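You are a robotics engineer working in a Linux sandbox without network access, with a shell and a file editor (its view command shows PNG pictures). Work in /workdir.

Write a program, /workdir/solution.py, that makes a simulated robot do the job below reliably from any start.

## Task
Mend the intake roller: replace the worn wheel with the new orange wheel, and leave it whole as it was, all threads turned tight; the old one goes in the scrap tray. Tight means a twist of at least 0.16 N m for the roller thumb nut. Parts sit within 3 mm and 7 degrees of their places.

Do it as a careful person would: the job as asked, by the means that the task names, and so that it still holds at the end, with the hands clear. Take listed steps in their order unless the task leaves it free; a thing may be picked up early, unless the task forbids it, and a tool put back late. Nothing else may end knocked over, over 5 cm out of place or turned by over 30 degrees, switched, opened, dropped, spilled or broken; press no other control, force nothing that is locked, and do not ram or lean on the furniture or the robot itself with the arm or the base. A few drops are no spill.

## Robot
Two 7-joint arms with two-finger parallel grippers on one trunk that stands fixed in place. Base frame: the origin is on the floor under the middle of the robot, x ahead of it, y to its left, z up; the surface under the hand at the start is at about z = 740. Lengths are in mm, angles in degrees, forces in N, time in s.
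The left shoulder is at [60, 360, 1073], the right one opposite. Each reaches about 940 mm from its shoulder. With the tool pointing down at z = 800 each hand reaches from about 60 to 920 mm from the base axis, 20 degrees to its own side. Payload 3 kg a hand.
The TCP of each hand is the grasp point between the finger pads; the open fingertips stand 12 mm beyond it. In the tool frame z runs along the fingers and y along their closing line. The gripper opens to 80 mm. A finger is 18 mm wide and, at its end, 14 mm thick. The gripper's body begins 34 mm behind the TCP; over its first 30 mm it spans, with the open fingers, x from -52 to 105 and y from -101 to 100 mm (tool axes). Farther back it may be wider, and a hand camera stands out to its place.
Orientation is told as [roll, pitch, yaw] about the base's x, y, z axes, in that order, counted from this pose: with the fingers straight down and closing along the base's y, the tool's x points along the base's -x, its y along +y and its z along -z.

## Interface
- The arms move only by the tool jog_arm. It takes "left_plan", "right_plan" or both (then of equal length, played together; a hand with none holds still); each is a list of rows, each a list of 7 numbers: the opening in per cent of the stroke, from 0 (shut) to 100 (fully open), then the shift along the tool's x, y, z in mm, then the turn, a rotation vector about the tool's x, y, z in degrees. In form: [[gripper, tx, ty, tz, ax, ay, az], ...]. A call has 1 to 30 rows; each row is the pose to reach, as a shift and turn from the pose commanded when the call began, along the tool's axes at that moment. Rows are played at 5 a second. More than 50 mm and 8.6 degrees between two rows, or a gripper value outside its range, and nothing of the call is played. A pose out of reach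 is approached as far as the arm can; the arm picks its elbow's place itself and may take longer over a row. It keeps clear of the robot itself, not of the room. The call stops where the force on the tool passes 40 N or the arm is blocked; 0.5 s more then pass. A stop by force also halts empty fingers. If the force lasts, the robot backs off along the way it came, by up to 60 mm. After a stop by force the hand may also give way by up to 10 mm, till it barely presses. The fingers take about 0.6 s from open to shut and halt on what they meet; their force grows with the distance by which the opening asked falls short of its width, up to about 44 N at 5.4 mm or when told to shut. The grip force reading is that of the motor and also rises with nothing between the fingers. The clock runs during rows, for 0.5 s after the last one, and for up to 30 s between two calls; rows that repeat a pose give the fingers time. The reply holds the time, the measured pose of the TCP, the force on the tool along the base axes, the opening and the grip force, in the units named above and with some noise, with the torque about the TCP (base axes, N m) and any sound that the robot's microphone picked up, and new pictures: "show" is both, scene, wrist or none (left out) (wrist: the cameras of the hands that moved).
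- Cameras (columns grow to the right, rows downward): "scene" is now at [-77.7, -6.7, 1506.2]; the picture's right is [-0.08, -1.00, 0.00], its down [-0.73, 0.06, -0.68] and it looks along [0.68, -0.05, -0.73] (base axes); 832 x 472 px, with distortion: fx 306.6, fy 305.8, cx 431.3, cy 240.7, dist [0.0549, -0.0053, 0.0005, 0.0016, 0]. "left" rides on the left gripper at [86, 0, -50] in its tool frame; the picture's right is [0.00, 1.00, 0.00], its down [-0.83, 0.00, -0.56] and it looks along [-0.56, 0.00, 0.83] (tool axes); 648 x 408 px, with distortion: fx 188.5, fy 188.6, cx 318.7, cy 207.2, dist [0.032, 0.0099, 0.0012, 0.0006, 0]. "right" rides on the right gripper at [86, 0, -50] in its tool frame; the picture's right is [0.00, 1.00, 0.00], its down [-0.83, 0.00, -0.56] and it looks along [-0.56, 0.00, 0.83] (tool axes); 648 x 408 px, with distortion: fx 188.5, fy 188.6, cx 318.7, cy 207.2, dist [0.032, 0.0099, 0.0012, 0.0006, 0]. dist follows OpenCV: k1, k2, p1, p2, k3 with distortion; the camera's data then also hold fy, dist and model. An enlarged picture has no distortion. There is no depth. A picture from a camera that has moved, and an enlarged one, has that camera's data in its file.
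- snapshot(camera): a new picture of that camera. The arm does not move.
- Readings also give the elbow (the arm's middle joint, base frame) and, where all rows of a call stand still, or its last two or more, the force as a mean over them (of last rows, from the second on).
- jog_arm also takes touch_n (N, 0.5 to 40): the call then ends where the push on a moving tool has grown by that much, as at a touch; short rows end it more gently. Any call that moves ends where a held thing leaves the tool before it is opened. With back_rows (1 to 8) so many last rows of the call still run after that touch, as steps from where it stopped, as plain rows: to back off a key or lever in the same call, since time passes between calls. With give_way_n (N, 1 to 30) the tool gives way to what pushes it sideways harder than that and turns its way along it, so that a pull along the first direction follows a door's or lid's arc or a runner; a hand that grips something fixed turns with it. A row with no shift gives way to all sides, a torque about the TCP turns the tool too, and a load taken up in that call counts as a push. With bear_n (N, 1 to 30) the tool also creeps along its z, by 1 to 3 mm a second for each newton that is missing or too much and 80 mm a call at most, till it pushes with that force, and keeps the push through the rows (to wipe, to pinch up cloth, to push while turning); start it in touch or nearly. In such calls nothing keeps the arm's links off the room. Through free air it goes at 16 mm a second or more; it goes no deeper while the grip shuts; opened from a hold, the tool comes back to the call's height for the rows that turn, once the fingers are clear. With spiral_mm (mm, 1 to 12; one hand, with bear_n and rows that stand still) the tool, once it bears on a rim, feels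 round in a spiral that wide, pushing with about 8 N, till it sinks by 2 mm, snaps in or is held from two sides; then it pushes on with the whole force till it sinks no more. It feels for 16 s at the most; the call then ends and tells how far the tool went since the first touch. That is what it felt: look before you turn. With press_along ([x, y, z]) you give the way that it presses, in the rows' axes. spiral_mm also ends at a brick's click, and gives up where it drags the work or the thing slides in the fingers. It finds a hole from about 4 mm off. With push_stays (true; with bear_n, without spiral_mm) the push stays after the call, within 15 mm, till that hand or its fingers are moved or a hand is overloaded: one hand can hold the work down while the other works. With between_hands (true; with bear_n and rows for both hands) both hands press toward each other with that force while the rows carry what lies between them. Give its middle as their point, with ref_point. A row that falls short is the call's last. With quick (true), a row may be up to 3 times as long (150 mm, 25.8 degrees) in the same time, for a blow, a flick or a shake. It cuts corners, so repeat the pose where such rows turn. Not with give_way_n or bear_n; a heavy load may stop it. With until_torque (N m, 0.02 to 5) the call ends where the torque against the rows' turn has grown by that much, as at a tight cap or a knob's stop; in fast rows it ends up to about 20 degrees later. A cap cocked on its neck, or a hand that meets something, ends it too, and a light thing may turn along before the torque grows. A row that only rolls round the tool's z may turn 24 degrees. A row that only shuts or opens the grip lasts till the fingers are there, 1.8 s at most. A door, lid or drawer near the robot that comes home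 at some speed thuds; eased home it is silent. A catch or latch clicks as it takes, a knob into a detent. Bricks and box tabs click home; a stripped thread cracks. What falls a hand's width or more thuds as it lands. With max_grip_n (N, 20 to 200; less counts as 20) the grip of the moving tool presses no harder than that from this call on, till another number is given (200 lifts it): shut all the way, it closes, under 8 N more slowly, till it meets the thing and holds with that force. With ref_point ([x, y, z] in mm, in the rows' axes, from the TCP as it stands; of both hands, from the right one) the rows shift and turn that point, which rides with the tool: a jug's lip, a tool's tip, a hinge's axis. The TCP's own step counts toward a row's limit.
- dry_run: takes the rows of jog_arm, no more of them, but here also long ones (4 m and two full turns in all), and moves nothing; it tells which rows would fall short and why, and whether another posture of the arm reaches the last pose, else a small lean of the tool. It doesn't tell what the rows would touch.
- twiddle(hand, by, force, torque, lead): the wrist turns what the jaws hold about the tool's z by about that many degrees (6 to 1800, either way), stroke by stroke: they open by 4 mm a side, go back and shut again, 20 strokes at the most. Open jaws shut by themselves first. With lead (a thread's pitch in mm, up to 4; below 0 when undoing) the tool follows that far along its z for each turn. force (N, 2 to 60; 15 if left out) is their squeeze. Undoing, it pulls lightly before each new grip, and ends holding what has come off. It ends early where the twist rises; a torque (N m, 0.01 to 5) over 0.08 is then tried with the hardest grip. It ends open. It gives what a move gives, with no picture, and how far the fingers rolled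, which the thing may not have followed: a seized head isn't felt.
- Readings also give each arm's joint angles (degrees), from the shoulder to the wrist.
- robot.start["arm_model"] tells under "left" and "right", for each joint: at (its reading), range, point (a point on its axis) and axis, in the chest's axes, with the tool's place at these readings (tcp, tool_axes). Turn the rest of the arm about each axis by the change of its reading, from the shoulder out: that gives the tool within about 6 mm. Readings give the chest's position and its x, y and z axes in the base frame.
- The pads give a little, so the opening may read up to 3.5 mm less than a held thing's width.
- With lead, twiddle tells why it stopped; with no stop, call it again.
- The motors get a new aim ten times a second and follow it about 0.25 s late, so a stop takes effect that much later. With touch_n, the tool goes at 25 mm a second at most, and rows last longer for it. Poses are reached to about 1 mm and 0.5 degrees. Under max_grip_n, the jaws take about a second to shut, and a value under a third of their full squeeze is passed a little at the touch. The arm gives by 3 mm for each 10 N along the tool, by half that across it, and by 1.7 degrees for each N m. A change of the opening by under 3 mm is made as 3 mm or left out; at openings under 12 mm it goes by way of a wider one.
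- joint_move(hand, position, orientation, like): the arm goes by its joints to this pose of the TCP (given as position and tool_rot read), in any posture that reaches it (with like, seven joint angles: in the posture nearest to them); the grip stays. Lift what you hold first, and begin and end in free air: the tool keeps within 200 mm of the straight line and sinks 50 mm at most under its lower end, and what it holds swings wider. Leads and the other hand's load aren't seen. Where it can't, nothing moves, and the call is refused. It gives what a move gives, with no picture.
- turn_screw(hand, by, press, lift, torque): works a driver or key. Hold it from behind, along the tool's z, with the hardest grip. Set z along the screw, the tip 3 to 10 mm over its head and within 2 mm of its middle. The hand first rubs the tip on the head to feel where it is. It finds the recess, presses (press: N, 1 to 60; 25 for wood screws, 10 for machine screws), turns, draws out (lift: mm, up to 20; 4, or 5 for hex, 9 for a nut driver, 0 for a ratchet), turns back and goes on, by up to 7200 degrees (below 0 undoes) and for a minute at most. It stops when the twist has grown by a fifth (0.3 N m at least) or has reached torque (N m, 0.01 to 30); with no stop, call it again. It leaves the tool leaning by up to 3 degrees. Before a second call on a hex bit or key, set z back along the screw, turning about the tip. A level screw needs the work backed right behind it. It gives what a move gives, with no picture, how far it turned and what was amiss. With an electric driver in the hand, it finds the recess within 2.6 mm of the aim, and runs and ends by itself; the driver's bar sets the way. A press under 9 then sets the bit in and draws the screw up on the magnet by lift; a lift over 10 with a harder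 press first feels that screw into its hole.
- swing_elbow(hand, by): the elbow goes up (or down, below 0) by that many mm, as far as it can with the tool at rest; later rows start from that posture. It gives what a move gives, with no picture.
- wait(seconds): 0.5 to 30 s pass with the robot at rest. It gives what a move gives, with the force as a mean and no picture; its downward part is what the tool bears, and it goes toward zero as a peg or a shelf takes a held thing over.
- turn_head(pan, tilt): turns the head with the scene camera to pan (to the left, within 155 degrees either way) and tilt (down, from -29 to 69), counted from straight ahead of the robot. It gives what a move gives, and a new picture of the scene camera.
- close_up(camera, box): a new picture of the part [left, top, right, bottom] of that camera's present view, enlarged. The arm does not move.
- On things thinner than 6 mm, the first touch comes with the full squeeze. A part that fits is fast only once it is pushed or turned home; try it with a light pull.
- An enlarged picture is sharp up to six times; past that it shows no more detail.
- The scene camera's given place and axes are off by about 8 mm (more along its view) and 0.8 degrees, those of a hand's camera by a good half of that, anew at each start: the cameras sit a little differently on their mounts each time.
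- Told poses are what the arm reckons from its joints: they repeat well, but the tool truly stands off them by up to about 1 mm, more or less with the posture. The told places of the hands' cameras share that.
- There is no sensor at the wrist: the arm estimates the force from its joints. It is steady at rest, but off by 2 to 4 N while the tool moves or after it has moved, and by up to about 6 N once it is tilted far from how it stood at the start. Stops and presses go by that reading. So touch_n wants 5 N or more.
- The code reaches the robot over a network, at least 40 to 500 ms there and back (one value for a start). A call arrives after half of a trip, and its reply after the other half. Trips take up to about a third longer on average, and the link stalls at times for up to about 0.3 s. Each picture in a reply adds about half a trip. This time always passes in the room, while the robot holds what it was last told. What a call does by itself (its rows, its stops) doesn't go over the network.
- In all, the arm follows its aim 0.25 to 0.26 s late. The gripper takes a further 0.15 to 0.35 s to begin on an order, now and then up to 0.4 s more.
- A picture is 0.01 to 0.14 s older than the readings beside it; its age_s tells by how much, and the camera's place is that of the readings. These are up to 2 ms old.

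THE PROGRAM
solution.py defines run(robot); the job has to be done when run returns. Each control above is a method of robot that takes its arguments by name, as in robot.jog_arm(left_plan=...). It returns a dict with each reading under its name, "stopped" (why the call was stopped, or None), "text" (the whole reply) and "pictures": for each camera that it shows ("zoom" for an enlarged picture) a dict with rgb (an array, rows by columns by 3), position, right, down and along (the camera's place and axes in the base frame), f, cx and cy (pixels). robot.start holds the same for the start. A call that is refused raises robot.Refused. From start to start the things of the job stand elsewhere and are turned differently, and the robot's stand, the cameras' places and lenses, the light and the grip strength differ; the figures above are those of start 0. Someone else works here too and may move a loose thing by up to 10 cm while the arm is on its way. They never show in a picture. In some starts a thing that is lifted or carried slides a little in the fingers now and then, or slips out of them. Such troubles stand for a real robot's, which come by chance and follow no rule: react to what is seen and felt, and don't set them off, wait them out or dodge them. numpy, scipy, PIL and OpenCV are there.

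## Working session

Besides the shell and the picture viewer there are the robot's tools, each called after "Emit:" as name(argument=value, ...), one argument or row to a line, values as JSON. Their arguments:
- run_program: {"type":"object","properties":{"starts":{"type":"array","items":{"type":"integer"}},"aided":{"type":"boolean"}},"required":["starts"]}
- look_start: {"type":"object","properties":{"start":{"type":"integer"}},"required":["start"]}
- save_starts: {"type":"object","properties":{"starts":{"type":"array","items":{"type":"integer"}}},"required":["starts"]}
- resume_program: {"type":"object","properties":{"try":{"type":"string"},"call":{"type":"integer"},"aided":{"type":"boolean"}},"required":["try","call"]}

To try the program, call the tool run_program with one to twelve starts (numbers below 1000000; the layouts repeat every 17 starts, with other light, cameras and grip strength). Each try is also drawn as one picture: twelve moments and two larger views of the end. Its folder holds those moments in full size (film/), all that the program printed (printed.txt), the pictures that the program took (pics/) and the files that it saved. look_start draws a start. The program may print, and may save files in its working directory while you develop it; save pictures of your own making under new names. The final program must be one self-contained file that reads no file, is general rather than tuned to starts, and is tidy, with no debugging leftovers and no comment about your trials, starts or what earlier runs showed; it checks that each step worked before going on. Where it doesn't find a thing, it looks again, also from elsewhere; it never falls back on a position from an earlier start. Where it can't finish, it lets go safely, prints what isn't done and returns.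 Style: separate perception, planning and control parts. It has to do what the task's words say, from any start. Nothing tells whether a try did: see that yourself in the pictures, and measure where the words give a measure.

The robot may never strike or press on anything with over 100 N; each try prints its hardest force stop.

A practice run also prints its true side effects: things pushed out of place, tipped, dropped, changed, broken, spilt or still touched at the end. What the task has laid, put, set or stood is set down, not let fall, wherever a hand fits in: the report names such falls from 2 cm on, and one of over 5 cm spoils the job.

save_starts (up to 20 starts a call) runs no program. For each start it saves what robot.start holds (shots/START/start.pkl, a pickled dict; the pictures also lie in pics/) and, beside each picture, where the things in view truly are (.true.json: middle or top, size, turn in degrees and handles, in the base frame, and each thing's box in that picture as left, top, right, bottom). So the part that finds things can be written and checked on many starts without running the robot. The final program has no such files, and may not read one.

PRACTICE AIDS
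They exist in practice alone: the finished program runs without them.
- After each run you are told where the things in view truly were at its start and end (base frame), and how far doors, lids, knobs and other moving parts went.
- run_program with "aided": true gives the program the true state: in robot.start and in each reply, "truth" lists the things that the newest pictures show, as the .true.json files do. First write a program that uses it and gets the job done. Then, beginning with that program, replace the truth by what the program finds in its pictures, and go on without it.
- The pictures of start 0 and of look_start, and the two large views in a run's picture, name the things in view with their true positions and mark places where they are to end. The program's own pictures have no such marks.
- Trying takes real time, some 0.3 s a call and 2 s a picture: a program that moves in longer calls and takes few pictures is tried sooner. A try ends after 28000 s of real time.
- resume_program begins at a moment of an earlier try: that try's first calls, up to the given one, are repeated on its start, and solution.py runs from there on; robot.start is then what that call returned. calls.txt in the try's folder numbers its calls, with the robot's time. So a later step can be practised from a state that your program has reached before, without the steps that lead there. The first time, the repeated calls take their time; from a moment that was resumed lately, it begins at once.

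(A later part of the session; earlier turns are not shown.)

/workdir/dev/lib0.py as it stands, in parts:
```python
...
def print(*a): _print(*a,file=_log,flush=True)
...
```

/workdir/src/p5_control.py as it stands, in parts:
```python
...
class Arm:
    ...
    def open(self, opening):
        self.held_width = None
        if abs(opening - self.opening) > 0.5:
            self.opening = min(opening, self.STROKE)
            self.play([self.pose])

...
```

```bash
cd /workdir && python3 - <<'E'
import re,os,glob
for s in (145,136):
    rows=[l.split() for l in open(f'runs/043_start{s}/calls.txt')]
    print(s, 'end', rows[-1])
    out=[];n=0;t0=None
    for r in rows:
        if r[3]=='close_up':
            if n==0:t0=(r[0],r[1])
            n+=1
        elif r[3]!='snapshot':
            if n: out.append((t0,n))
            n=0
    print(out)
    print(len(glob.glob(f'runs/043_start{s}/pics/*.png')), sorted(os.listdir(f'runs/043_start{s}/pics'))[:8])
E
ls runs/043_start145/film; ls runs/043_start145/pics | grep png | tr '\n' ' '
```

```text
145 end ['553', '790.1', 's', 'close_up']
[(('6', '8.8'), 1), (('11', '14.9'), 1), (('16', '21.1'), 1), (('21', '25.1'), 1), (('24', '28.2'), 1), (('27', '30.9'), 1), (('30', '33.6'), 1), (('33', '35.0'), 1), (('36', '36.4'), 1), (('39', '40.5'), 1), (('110', '143.2'), 1), (('115', '153.1'), 1), (('125', '167.0'), 1), (('130', '176.0'), 1), (('132', '178.9'), 1), (('142', '190.2'), 1), (('147', '200.3'), 1), (('156', '212.3'), 1), (('161', '222.1'), 1), (('171', '237.4'), 1), (('176', '247.1'), 1), (('179', '250.6'), 1), (('188', '262.9'), 1), (('195', '276.1'), 1), (('198', '277.4'), 1), (('202', '287.1'), 1), (('211', '308.4'), 1), (('213', '311.6'), 1), (('222', '328.9'), 1), (('225', '332.6'), 1), (('227', '335.7'), 1), (('233',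 '344.8'), 1), (('245', '367.7'), 1), (('248', '370.8'), 1), (('251', '379.7'), 1), (('258', '390.0'), 1), (('270', '412.3'), 1), (('273', '414.7'), 1), (('275', '417.6'), 1), (('283', '429.1'), 1), (('295', '448.8'), 1), (('298', '451.7'), 1), (('300', '455.7'), 1), (('306', '465.6'), 1), (('313', '474.6'), 1), (('316', '476.9'), 1), (('318', '480.5'), 1), (('327', '493.8'), 2), (('331', '503.4'), 2), (('335', '512.0'), 2), (('339', '514.8'), 4), (('345', '520.6'), 4), (('352', '531.5'), 3), (('357', '535.3'), 4), (('363', '541.5'), 4), (('369', '546.4'), 4), (('375', '552.1'), 4), (('381', '557.6'), 4), (('387', '562.4'), 4), (('393', '567.9'), 4), (('399', '573.0'), 4), (('405', '578.4'), 4), (('411', '586.0'), 4), (('417', '591.3'), 3), (('431', '608.0'), 2), (('434', '610.5'), 2), (('437', '612.9'), 2), (('440', '617.0'), 2), (('444', '622.0'), 1), (('447', '624.5'), 1), (('449', '628.3'), 1), (('455', '637.3'), 1), (('467', '651.9'), 1), (('470', '655.8'), 1), (('472', '659.2'), 1), (('478', '673.4'), 1), (('547', '782.4'), 1), (('550', '788.0'), 1)]
175 ['000_left.json', '000_left.png', '000_right.json', '000_right.png', '000_scene.json', '000_scene.png', '006_left.json', '006_left.png']
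136 end ['479', '726.5', 's', 'close_up']
[(('4', '6.0'), 1), (('7', '10.3'), 1), (('12', '15.0'), 1), (('16', '18.0'), 1), (('22', '29.3'), 1), (('28', '41.5'), 1), (('31', '45.5'), 1), (('34', '46.7'), 1), (('37', '48.1'), 1), (('40', '55.1'), 1), (('111', '155.2'), 1), (('116', '165.3'), 1), (('126', '178.1'), 1), (('131', '186.7'), 1), (('133', '189.7'), 1), (('143', '200.6'), 1), (('148', '209.5'), 1), (('156', '220.2'), 1), (('161', '230.1'), 1), (('171', '244.8'), 1), (('176', '254.2'), 1), (('179', '257.6'), 1), (('189', '270.7'), 1), (('196', '283.8'), 1), (('199', '285.1'), 1), (('202', '292.2'), 1), (('204', '294.8'), 1), (('212', '305.7'), 1), (('222', '325.6'), 1), (('225', '331.3'), 1), (('227', '334.2'), 1), (('235', '345.2'), 1), (('247', '366.3'), 1), (('250', '369.2'), 1), (('252', '372.5'), 1), (('260', '384.4'), 1), (('262', '386.3'), 1), (('267', '396.1'), 1), (('271', '400.5'), 1), (('273', '403.6'), 1), (('280', '416.4'), 1), (('290', '436.2'), 1), (('293', '440.2'), 1), (('295', '442.9'), 1), (('303', '453.7'), 1), (('315', '471.5'), 1), (('318', '477.0'), 1), (('320', '479.5'), 1), (('328', '489.9'), 1), (('338', '502.9'), 1), (('341', '505.1'), 1), (('343', '507.9'), 1), (('352', '519.4'), 1), (('354', '523.0'), 1), (('356', '528.5'), 1), (('359', '530.9'), 1), (('361', '534.7'), 1), (('364', '539.0'), 1), (('367', '550.1'), 1), (('372', '556.8'), 1), (('374', '561.6'), 1), (('383', '579.8'), 1), (('385', '585.0'), 1), (('388', '592.6'), 1), (('390', '595.5'), 1), (('399', '612.4'), 1), (('473', '723.0'), 1), (('476', '725.3'), 1)]
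104 ['000_left.json', '000_left.png', '000_right.json', '000_right.png', '000_scene.json', '000_scene.png', '004_right.json', '004_right.png']
00_0s.png
01_36s.png
02_61s.png
03_98s.png
04_141s.png
05_180s.png
06_254s.png
07_323s.png
08_456s.png
09_629s.png
10_700s.png
11_790s.png
000_left.png 000_right.png 000_scene.png 006_left.png 007_zoom.png 012_left.png 013_zoom.png 018_left.png 019_zoom.png 024_left.png 025_zoom.png 027_left.png 028_zoom.png 031_left.png 032_zoom.png 034_left.png 035_zoom.png 037_left.png 038_zoom.png 041_left.png 042_zoom.png 044_left.png 045_zoom.png 050_left.png 132_zoom.png 138_zoom.png 143_left.png 149_zoom.png 155_zoom.png 157_zoom.png 162_left.png 169_zoom.png 175_zoom.png 178_left.png 185_zoom.png 190_zoom.png 195_left.png 201_zoom.png 207_zoom.png 209_left.png 210_zoom.png 214_left.png 220_zoom.png 227_left.png 228_zoom.png 230_left.png 231_zoom.png 235_left.png 236_zoom.png 245_left.png 246_zoom.png 248_zoom.png 258_zoom.png 260_left.png 261_zoom.png 263_zoom.png 270_zoom.png 283_zoom.png 285_left.png 286_zoom.png 289_zoom.png 297_zoom.png 310_zoom.png 312_left.png 313_zoom.png 315_zoom.png 323_zoom.png 336_zoom.png 338_left.png 339_zoom.png 342_zoom.png 348_zoom.png 355_zoom.png 357_left.png 358_zoom.png 361_zoom.png 370_zoom.png 371_zoom.png 374_zoom.png 375_zoom.png 379_zoom.png 380_zoom.png 382_left.png 383_zoom.png 384_zoom.png 385_zoom.png 386_zoom.png 388_left.png 389_zoom.png 390_zoom.png 391_zoom.png 392_zoom.png 395_left.png 396_zoom.png 397_zoom.png 398_zoom.png 400_left.png 401_zoom.png 402_zoom.png 403_zoom.png 404_zoom.png 407_left.png 408_zoom.png 409_zoom.png 410_zoom.png 411_zoom.png 413_left.png 414_zoom.png 415_zoom.png 416_zoom.png 417_zoom.png 419_left.png 420_zoom.png 421_zoom.png 422_zoom.png 423_zoom.png 425_left.png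 426_zoom.png 427_zoom.png 428_zoom.png 429_zoom.png 431_left.png 432_zoom.png 433_zoom.png 434_zoom.png 435_zoom.png 438_left.png 439_zoom.png 440_zoom.png 441_zoom.png 442_zoom.png 444_left.png 445_zoom.png 446_zoom.png 447_zoom.png 448_zoom.png 450_left.png 451_zoom.png 452_zoom.png 453_zoom.png 454_zoom.png 456_left.png 457_zoom.png 458_zoom.png 459_zoom.png 460_zoom.png 462_left.png 463_zoom.png 464_zoom.png 465_zoom.png 470_left.png 478_zoom.png 479_zoom.png 481_zoom.png 482_zoom.png 484_zoom.png 485_zoom.png 487_zoom.png 488_zoom.png 490_left.png 491_zoom.png 493_left.png 494_zoom.png 496_zoom.png 503_zoom.png 515_zoom.png 517_left.png 518_zoom.png 520_zoom.png 527_zoom.png 599_zoom.png 601_left.png 602_zoom.png 604_left.png 605_zoom.png 
```

```bash
cd /workdir && python3 - <<'E'
from PIL import Image, ImageDraw
import glob,os
def sheet(s,names,out,w=320,h=240,cols=5):
    rows=(len(names)+cols-1)//cols
    S=Image.new('RGB',(w*cols,h*rows))
    for i,n in enumerate(names):
        im=Image.open(n).convert('RGB'); im.thumbnail((w,h))
        ImageDraw.Draw(im).text((3,3),os.path.basename(n),fill=(255,255,0))
        S.paste(im,((i%cols)*w,(i//cols)*h))
    S.save(out)
p='runs/043_start145/pics/'
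sheet(145,[p+n+'.png' for n in '355_zoom 357_left 358_zoom 361_zoom 370_zoom 371_zoom 374_zoom 375_zoom 379_zoom 382_left 470_left 478_zoom 479_zoom 481_zoom 484_zoom 487_zoom 491_zoom 496_zoom 503_zoom 602_zoom'.split()],'/tmp/s145.png')
f=sorted(glob.glob('runs/043_start136/pics/*.png'))
sheet(136,f[-30:],'/tmp/s136.png',w=266,h=200,cols=6)
E
```

```text
(no output)
```

View /tmp/s145.png

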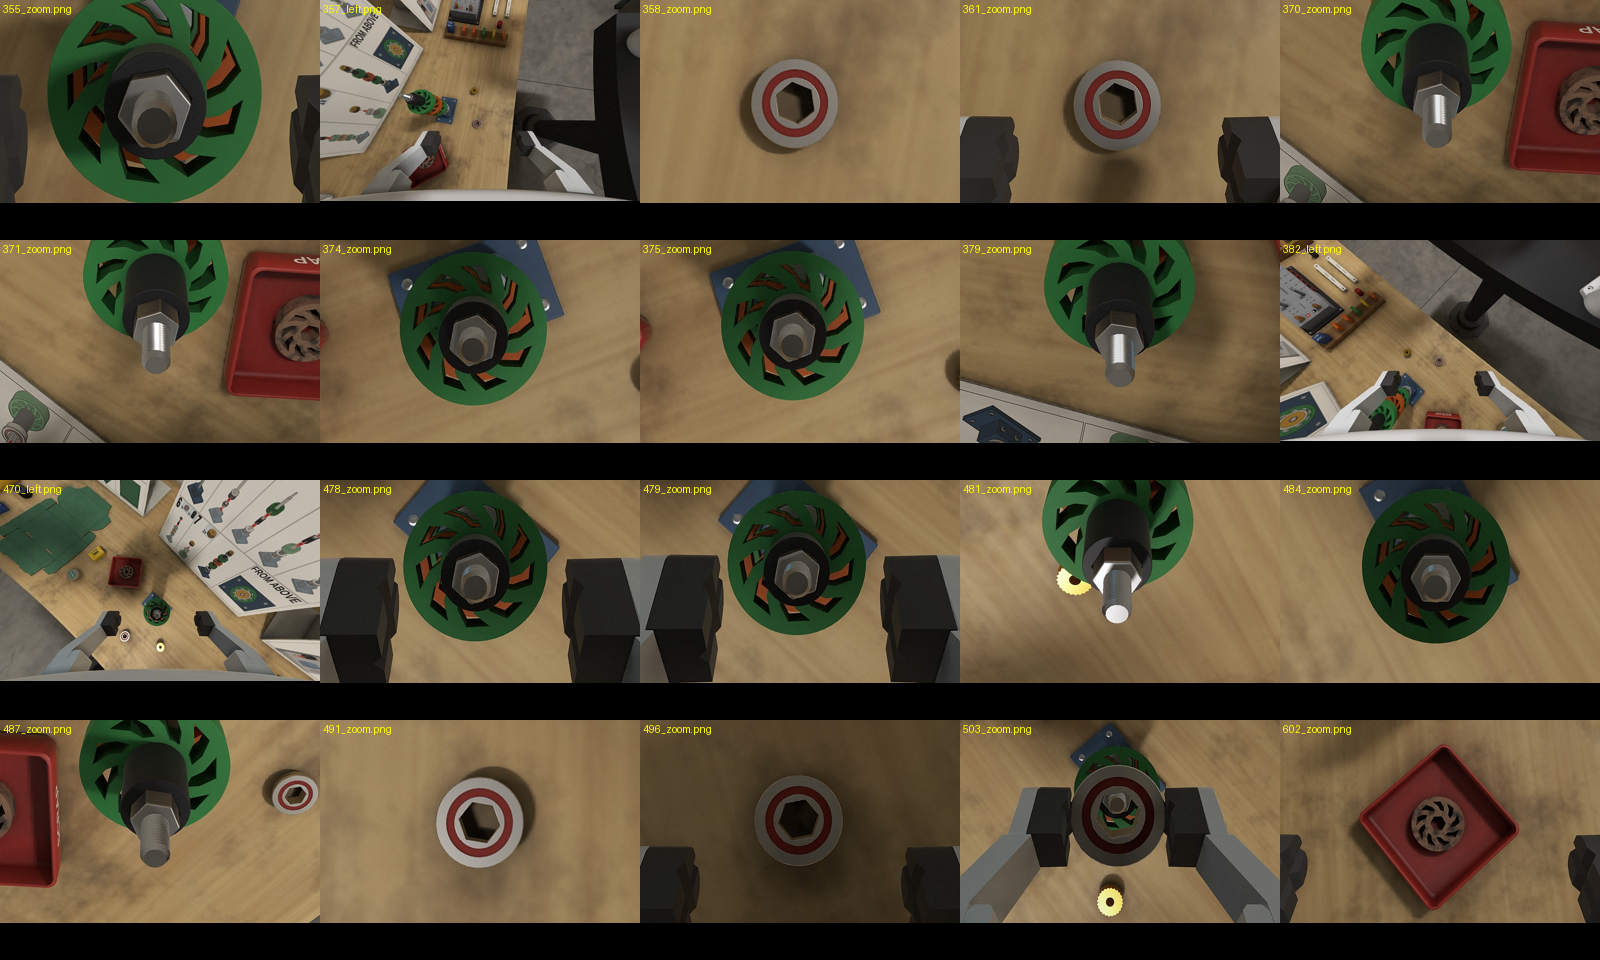

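View /tmp/s136.png

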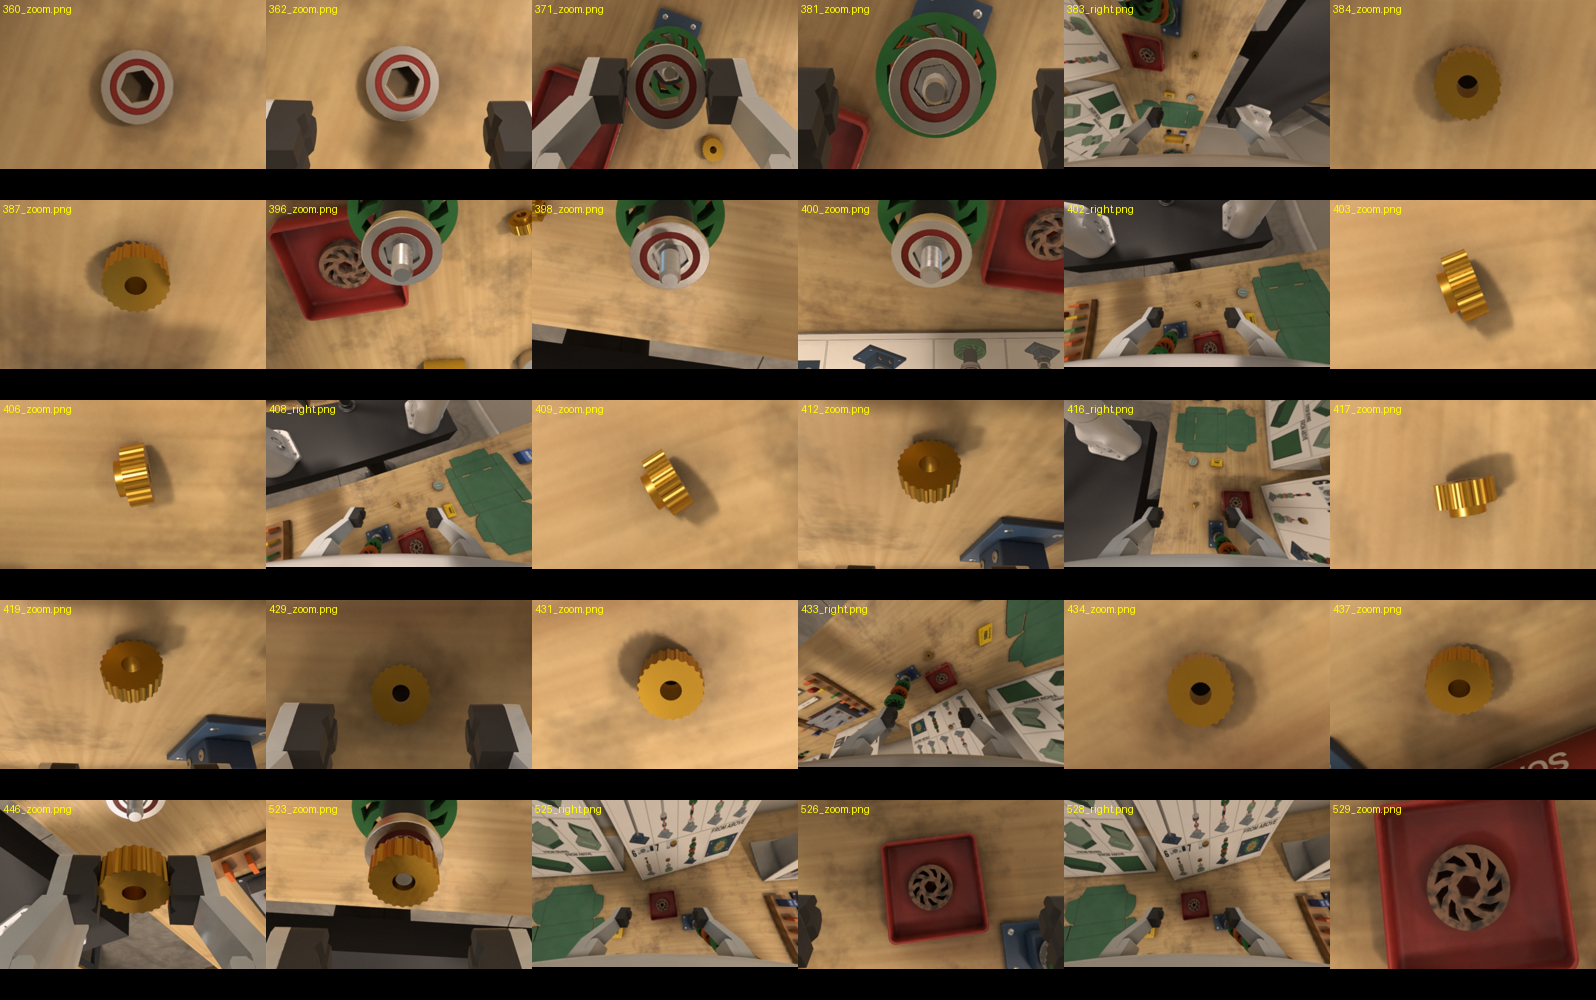

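```bash
cd /workdir && python3 - <<'E'
from PIL import Image, ImageDraw
import glob,os
def sheet(names,out,w=190,h=122,cols=10):
    rows=(len(names)+cols-1)//cols
    S=Image.new('RGB',(w*cols,h*rows))
    for i,n in enumerate(names):
        im=Image.open(n).convert('RGB'); im.thumbnail((w,h))
        ImageDraw.Draw(im).text((3,3),os.path.basename(n)[:3],fill=(255,255,0))
        S.paste(im,((i%cols)*w,(i//cols)*h))
    return S
for a,b in ((138,140),(142,144)):
    A=sheet(sorted(glob.glob(f'runs/043_start{a}/pics/*zoom.png'))[9:],None)
    B=sheet(sorted(glob.glob(f'runs/043_start{b}/pics/*zoom.png'))[9:],None)
    S=Image.new('RGB',(A.width,A.height+B.height+20),(255,255,255)); S.paste(A,(0,0)); S.paste(B,(0,A.height+20)); S.save(f'/tmp/s{a}_{b}.png')
E
```

```text
(no output)
```

View /tmp/s138_140.png

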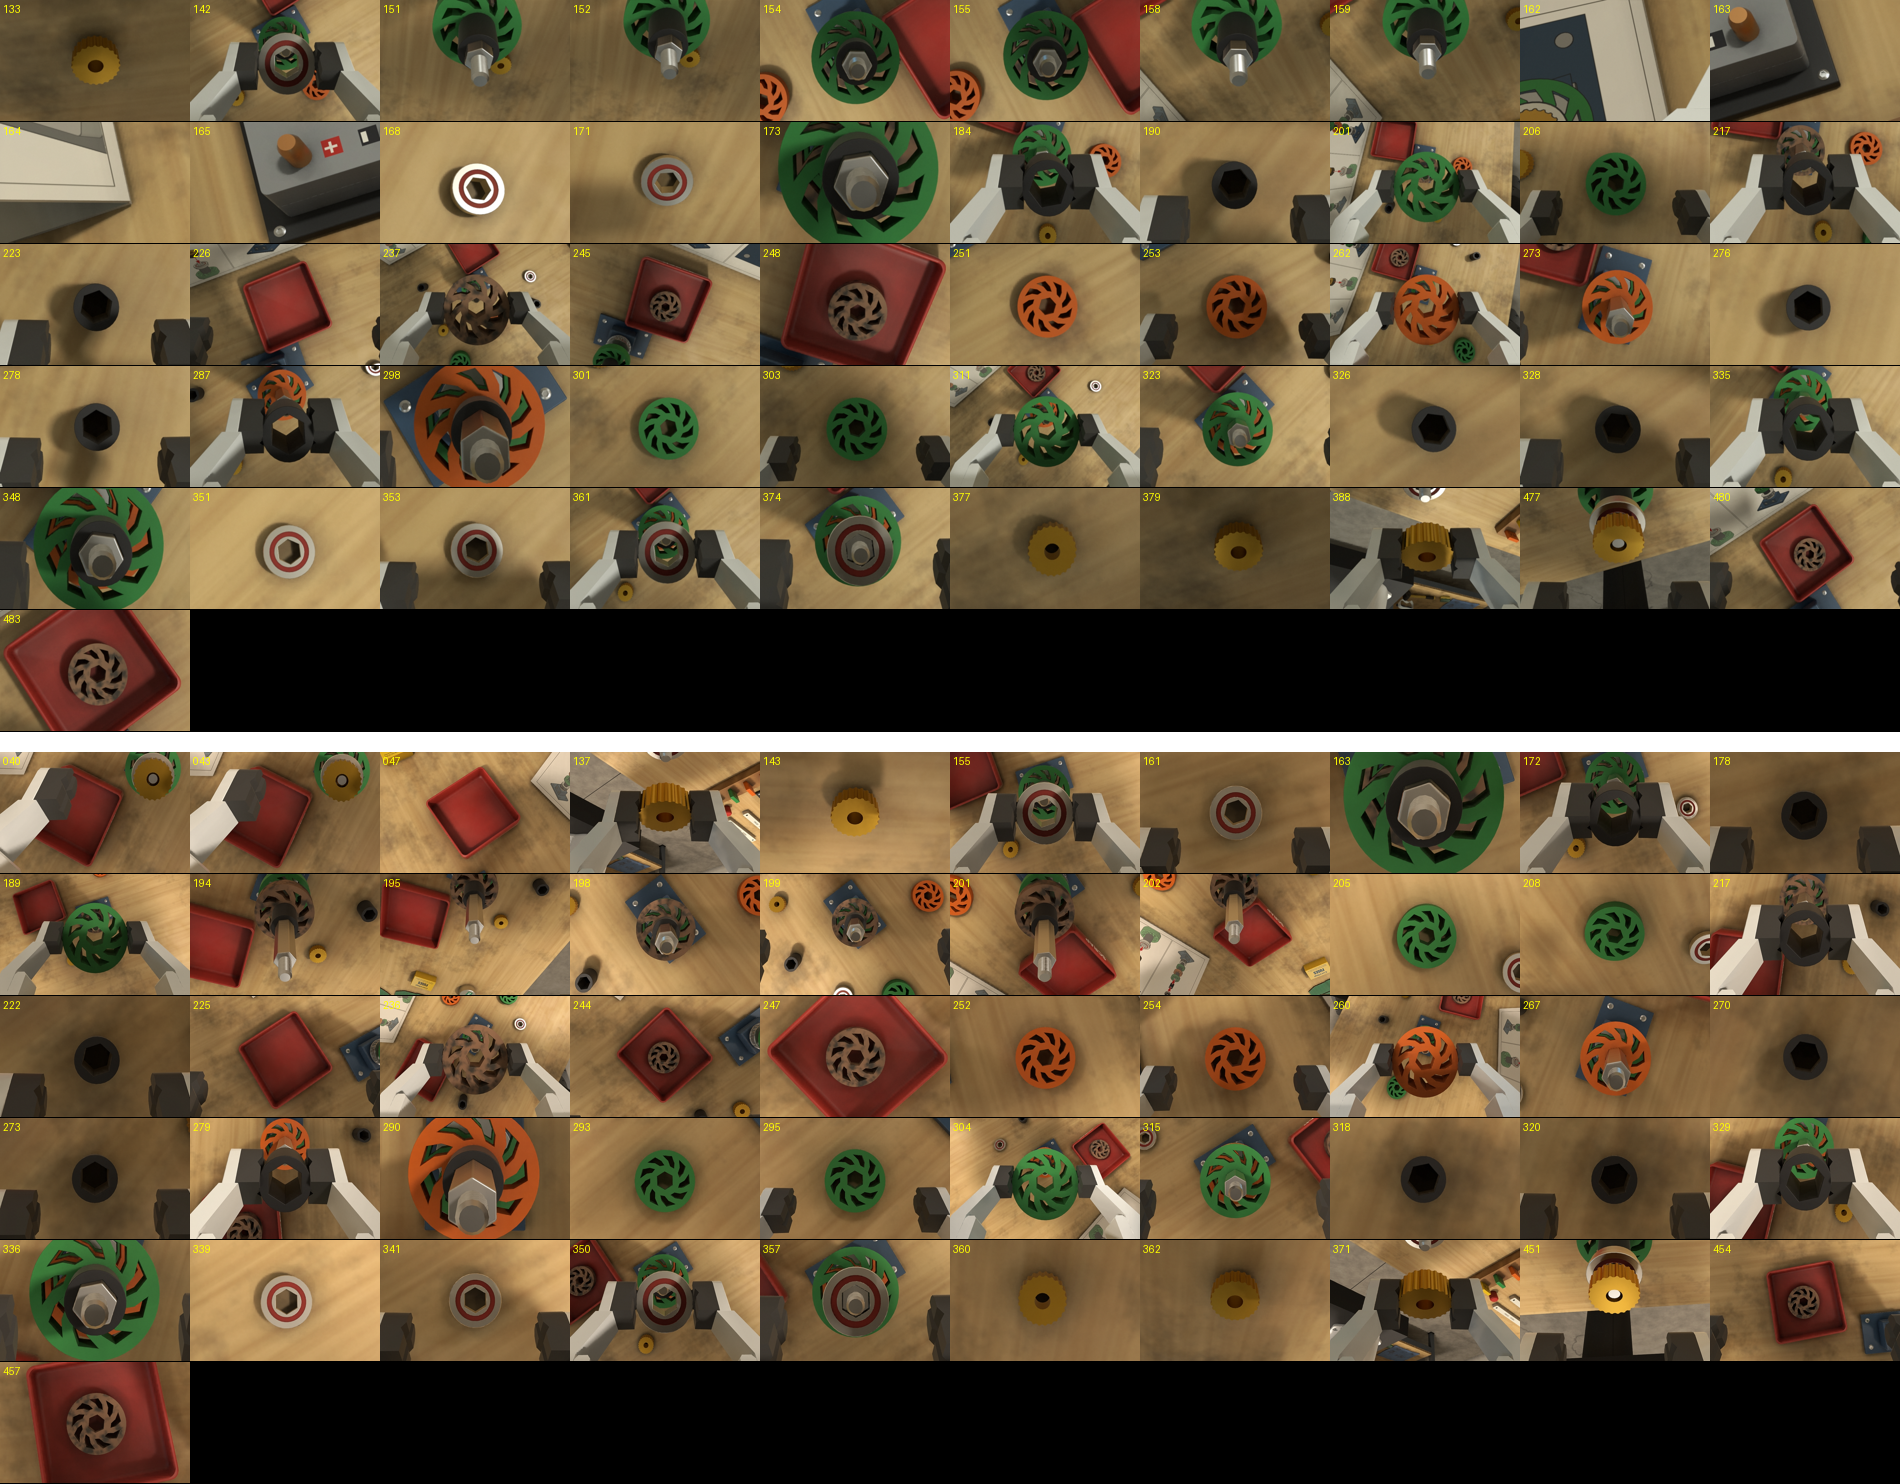

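View /tmp/s142_144.png

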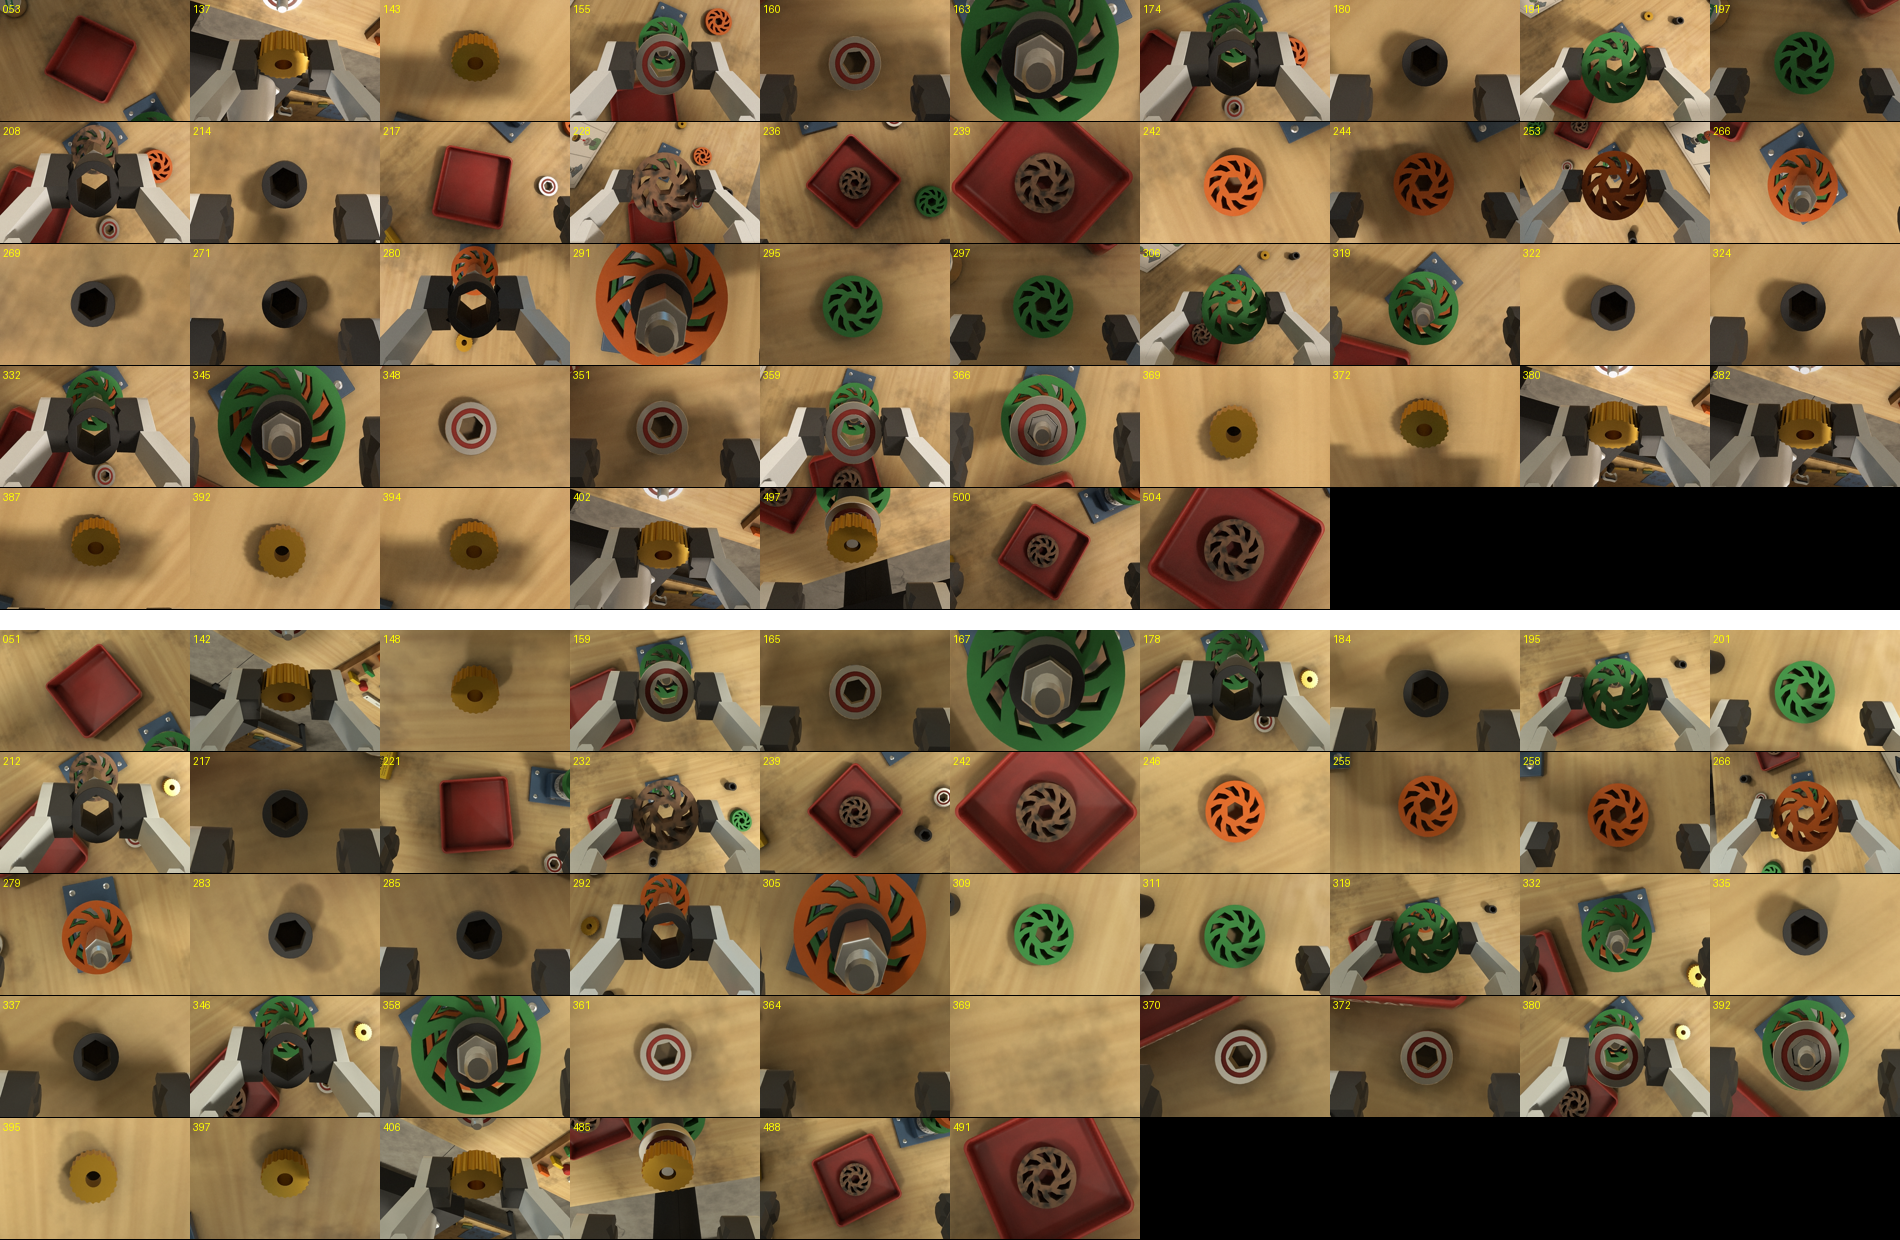

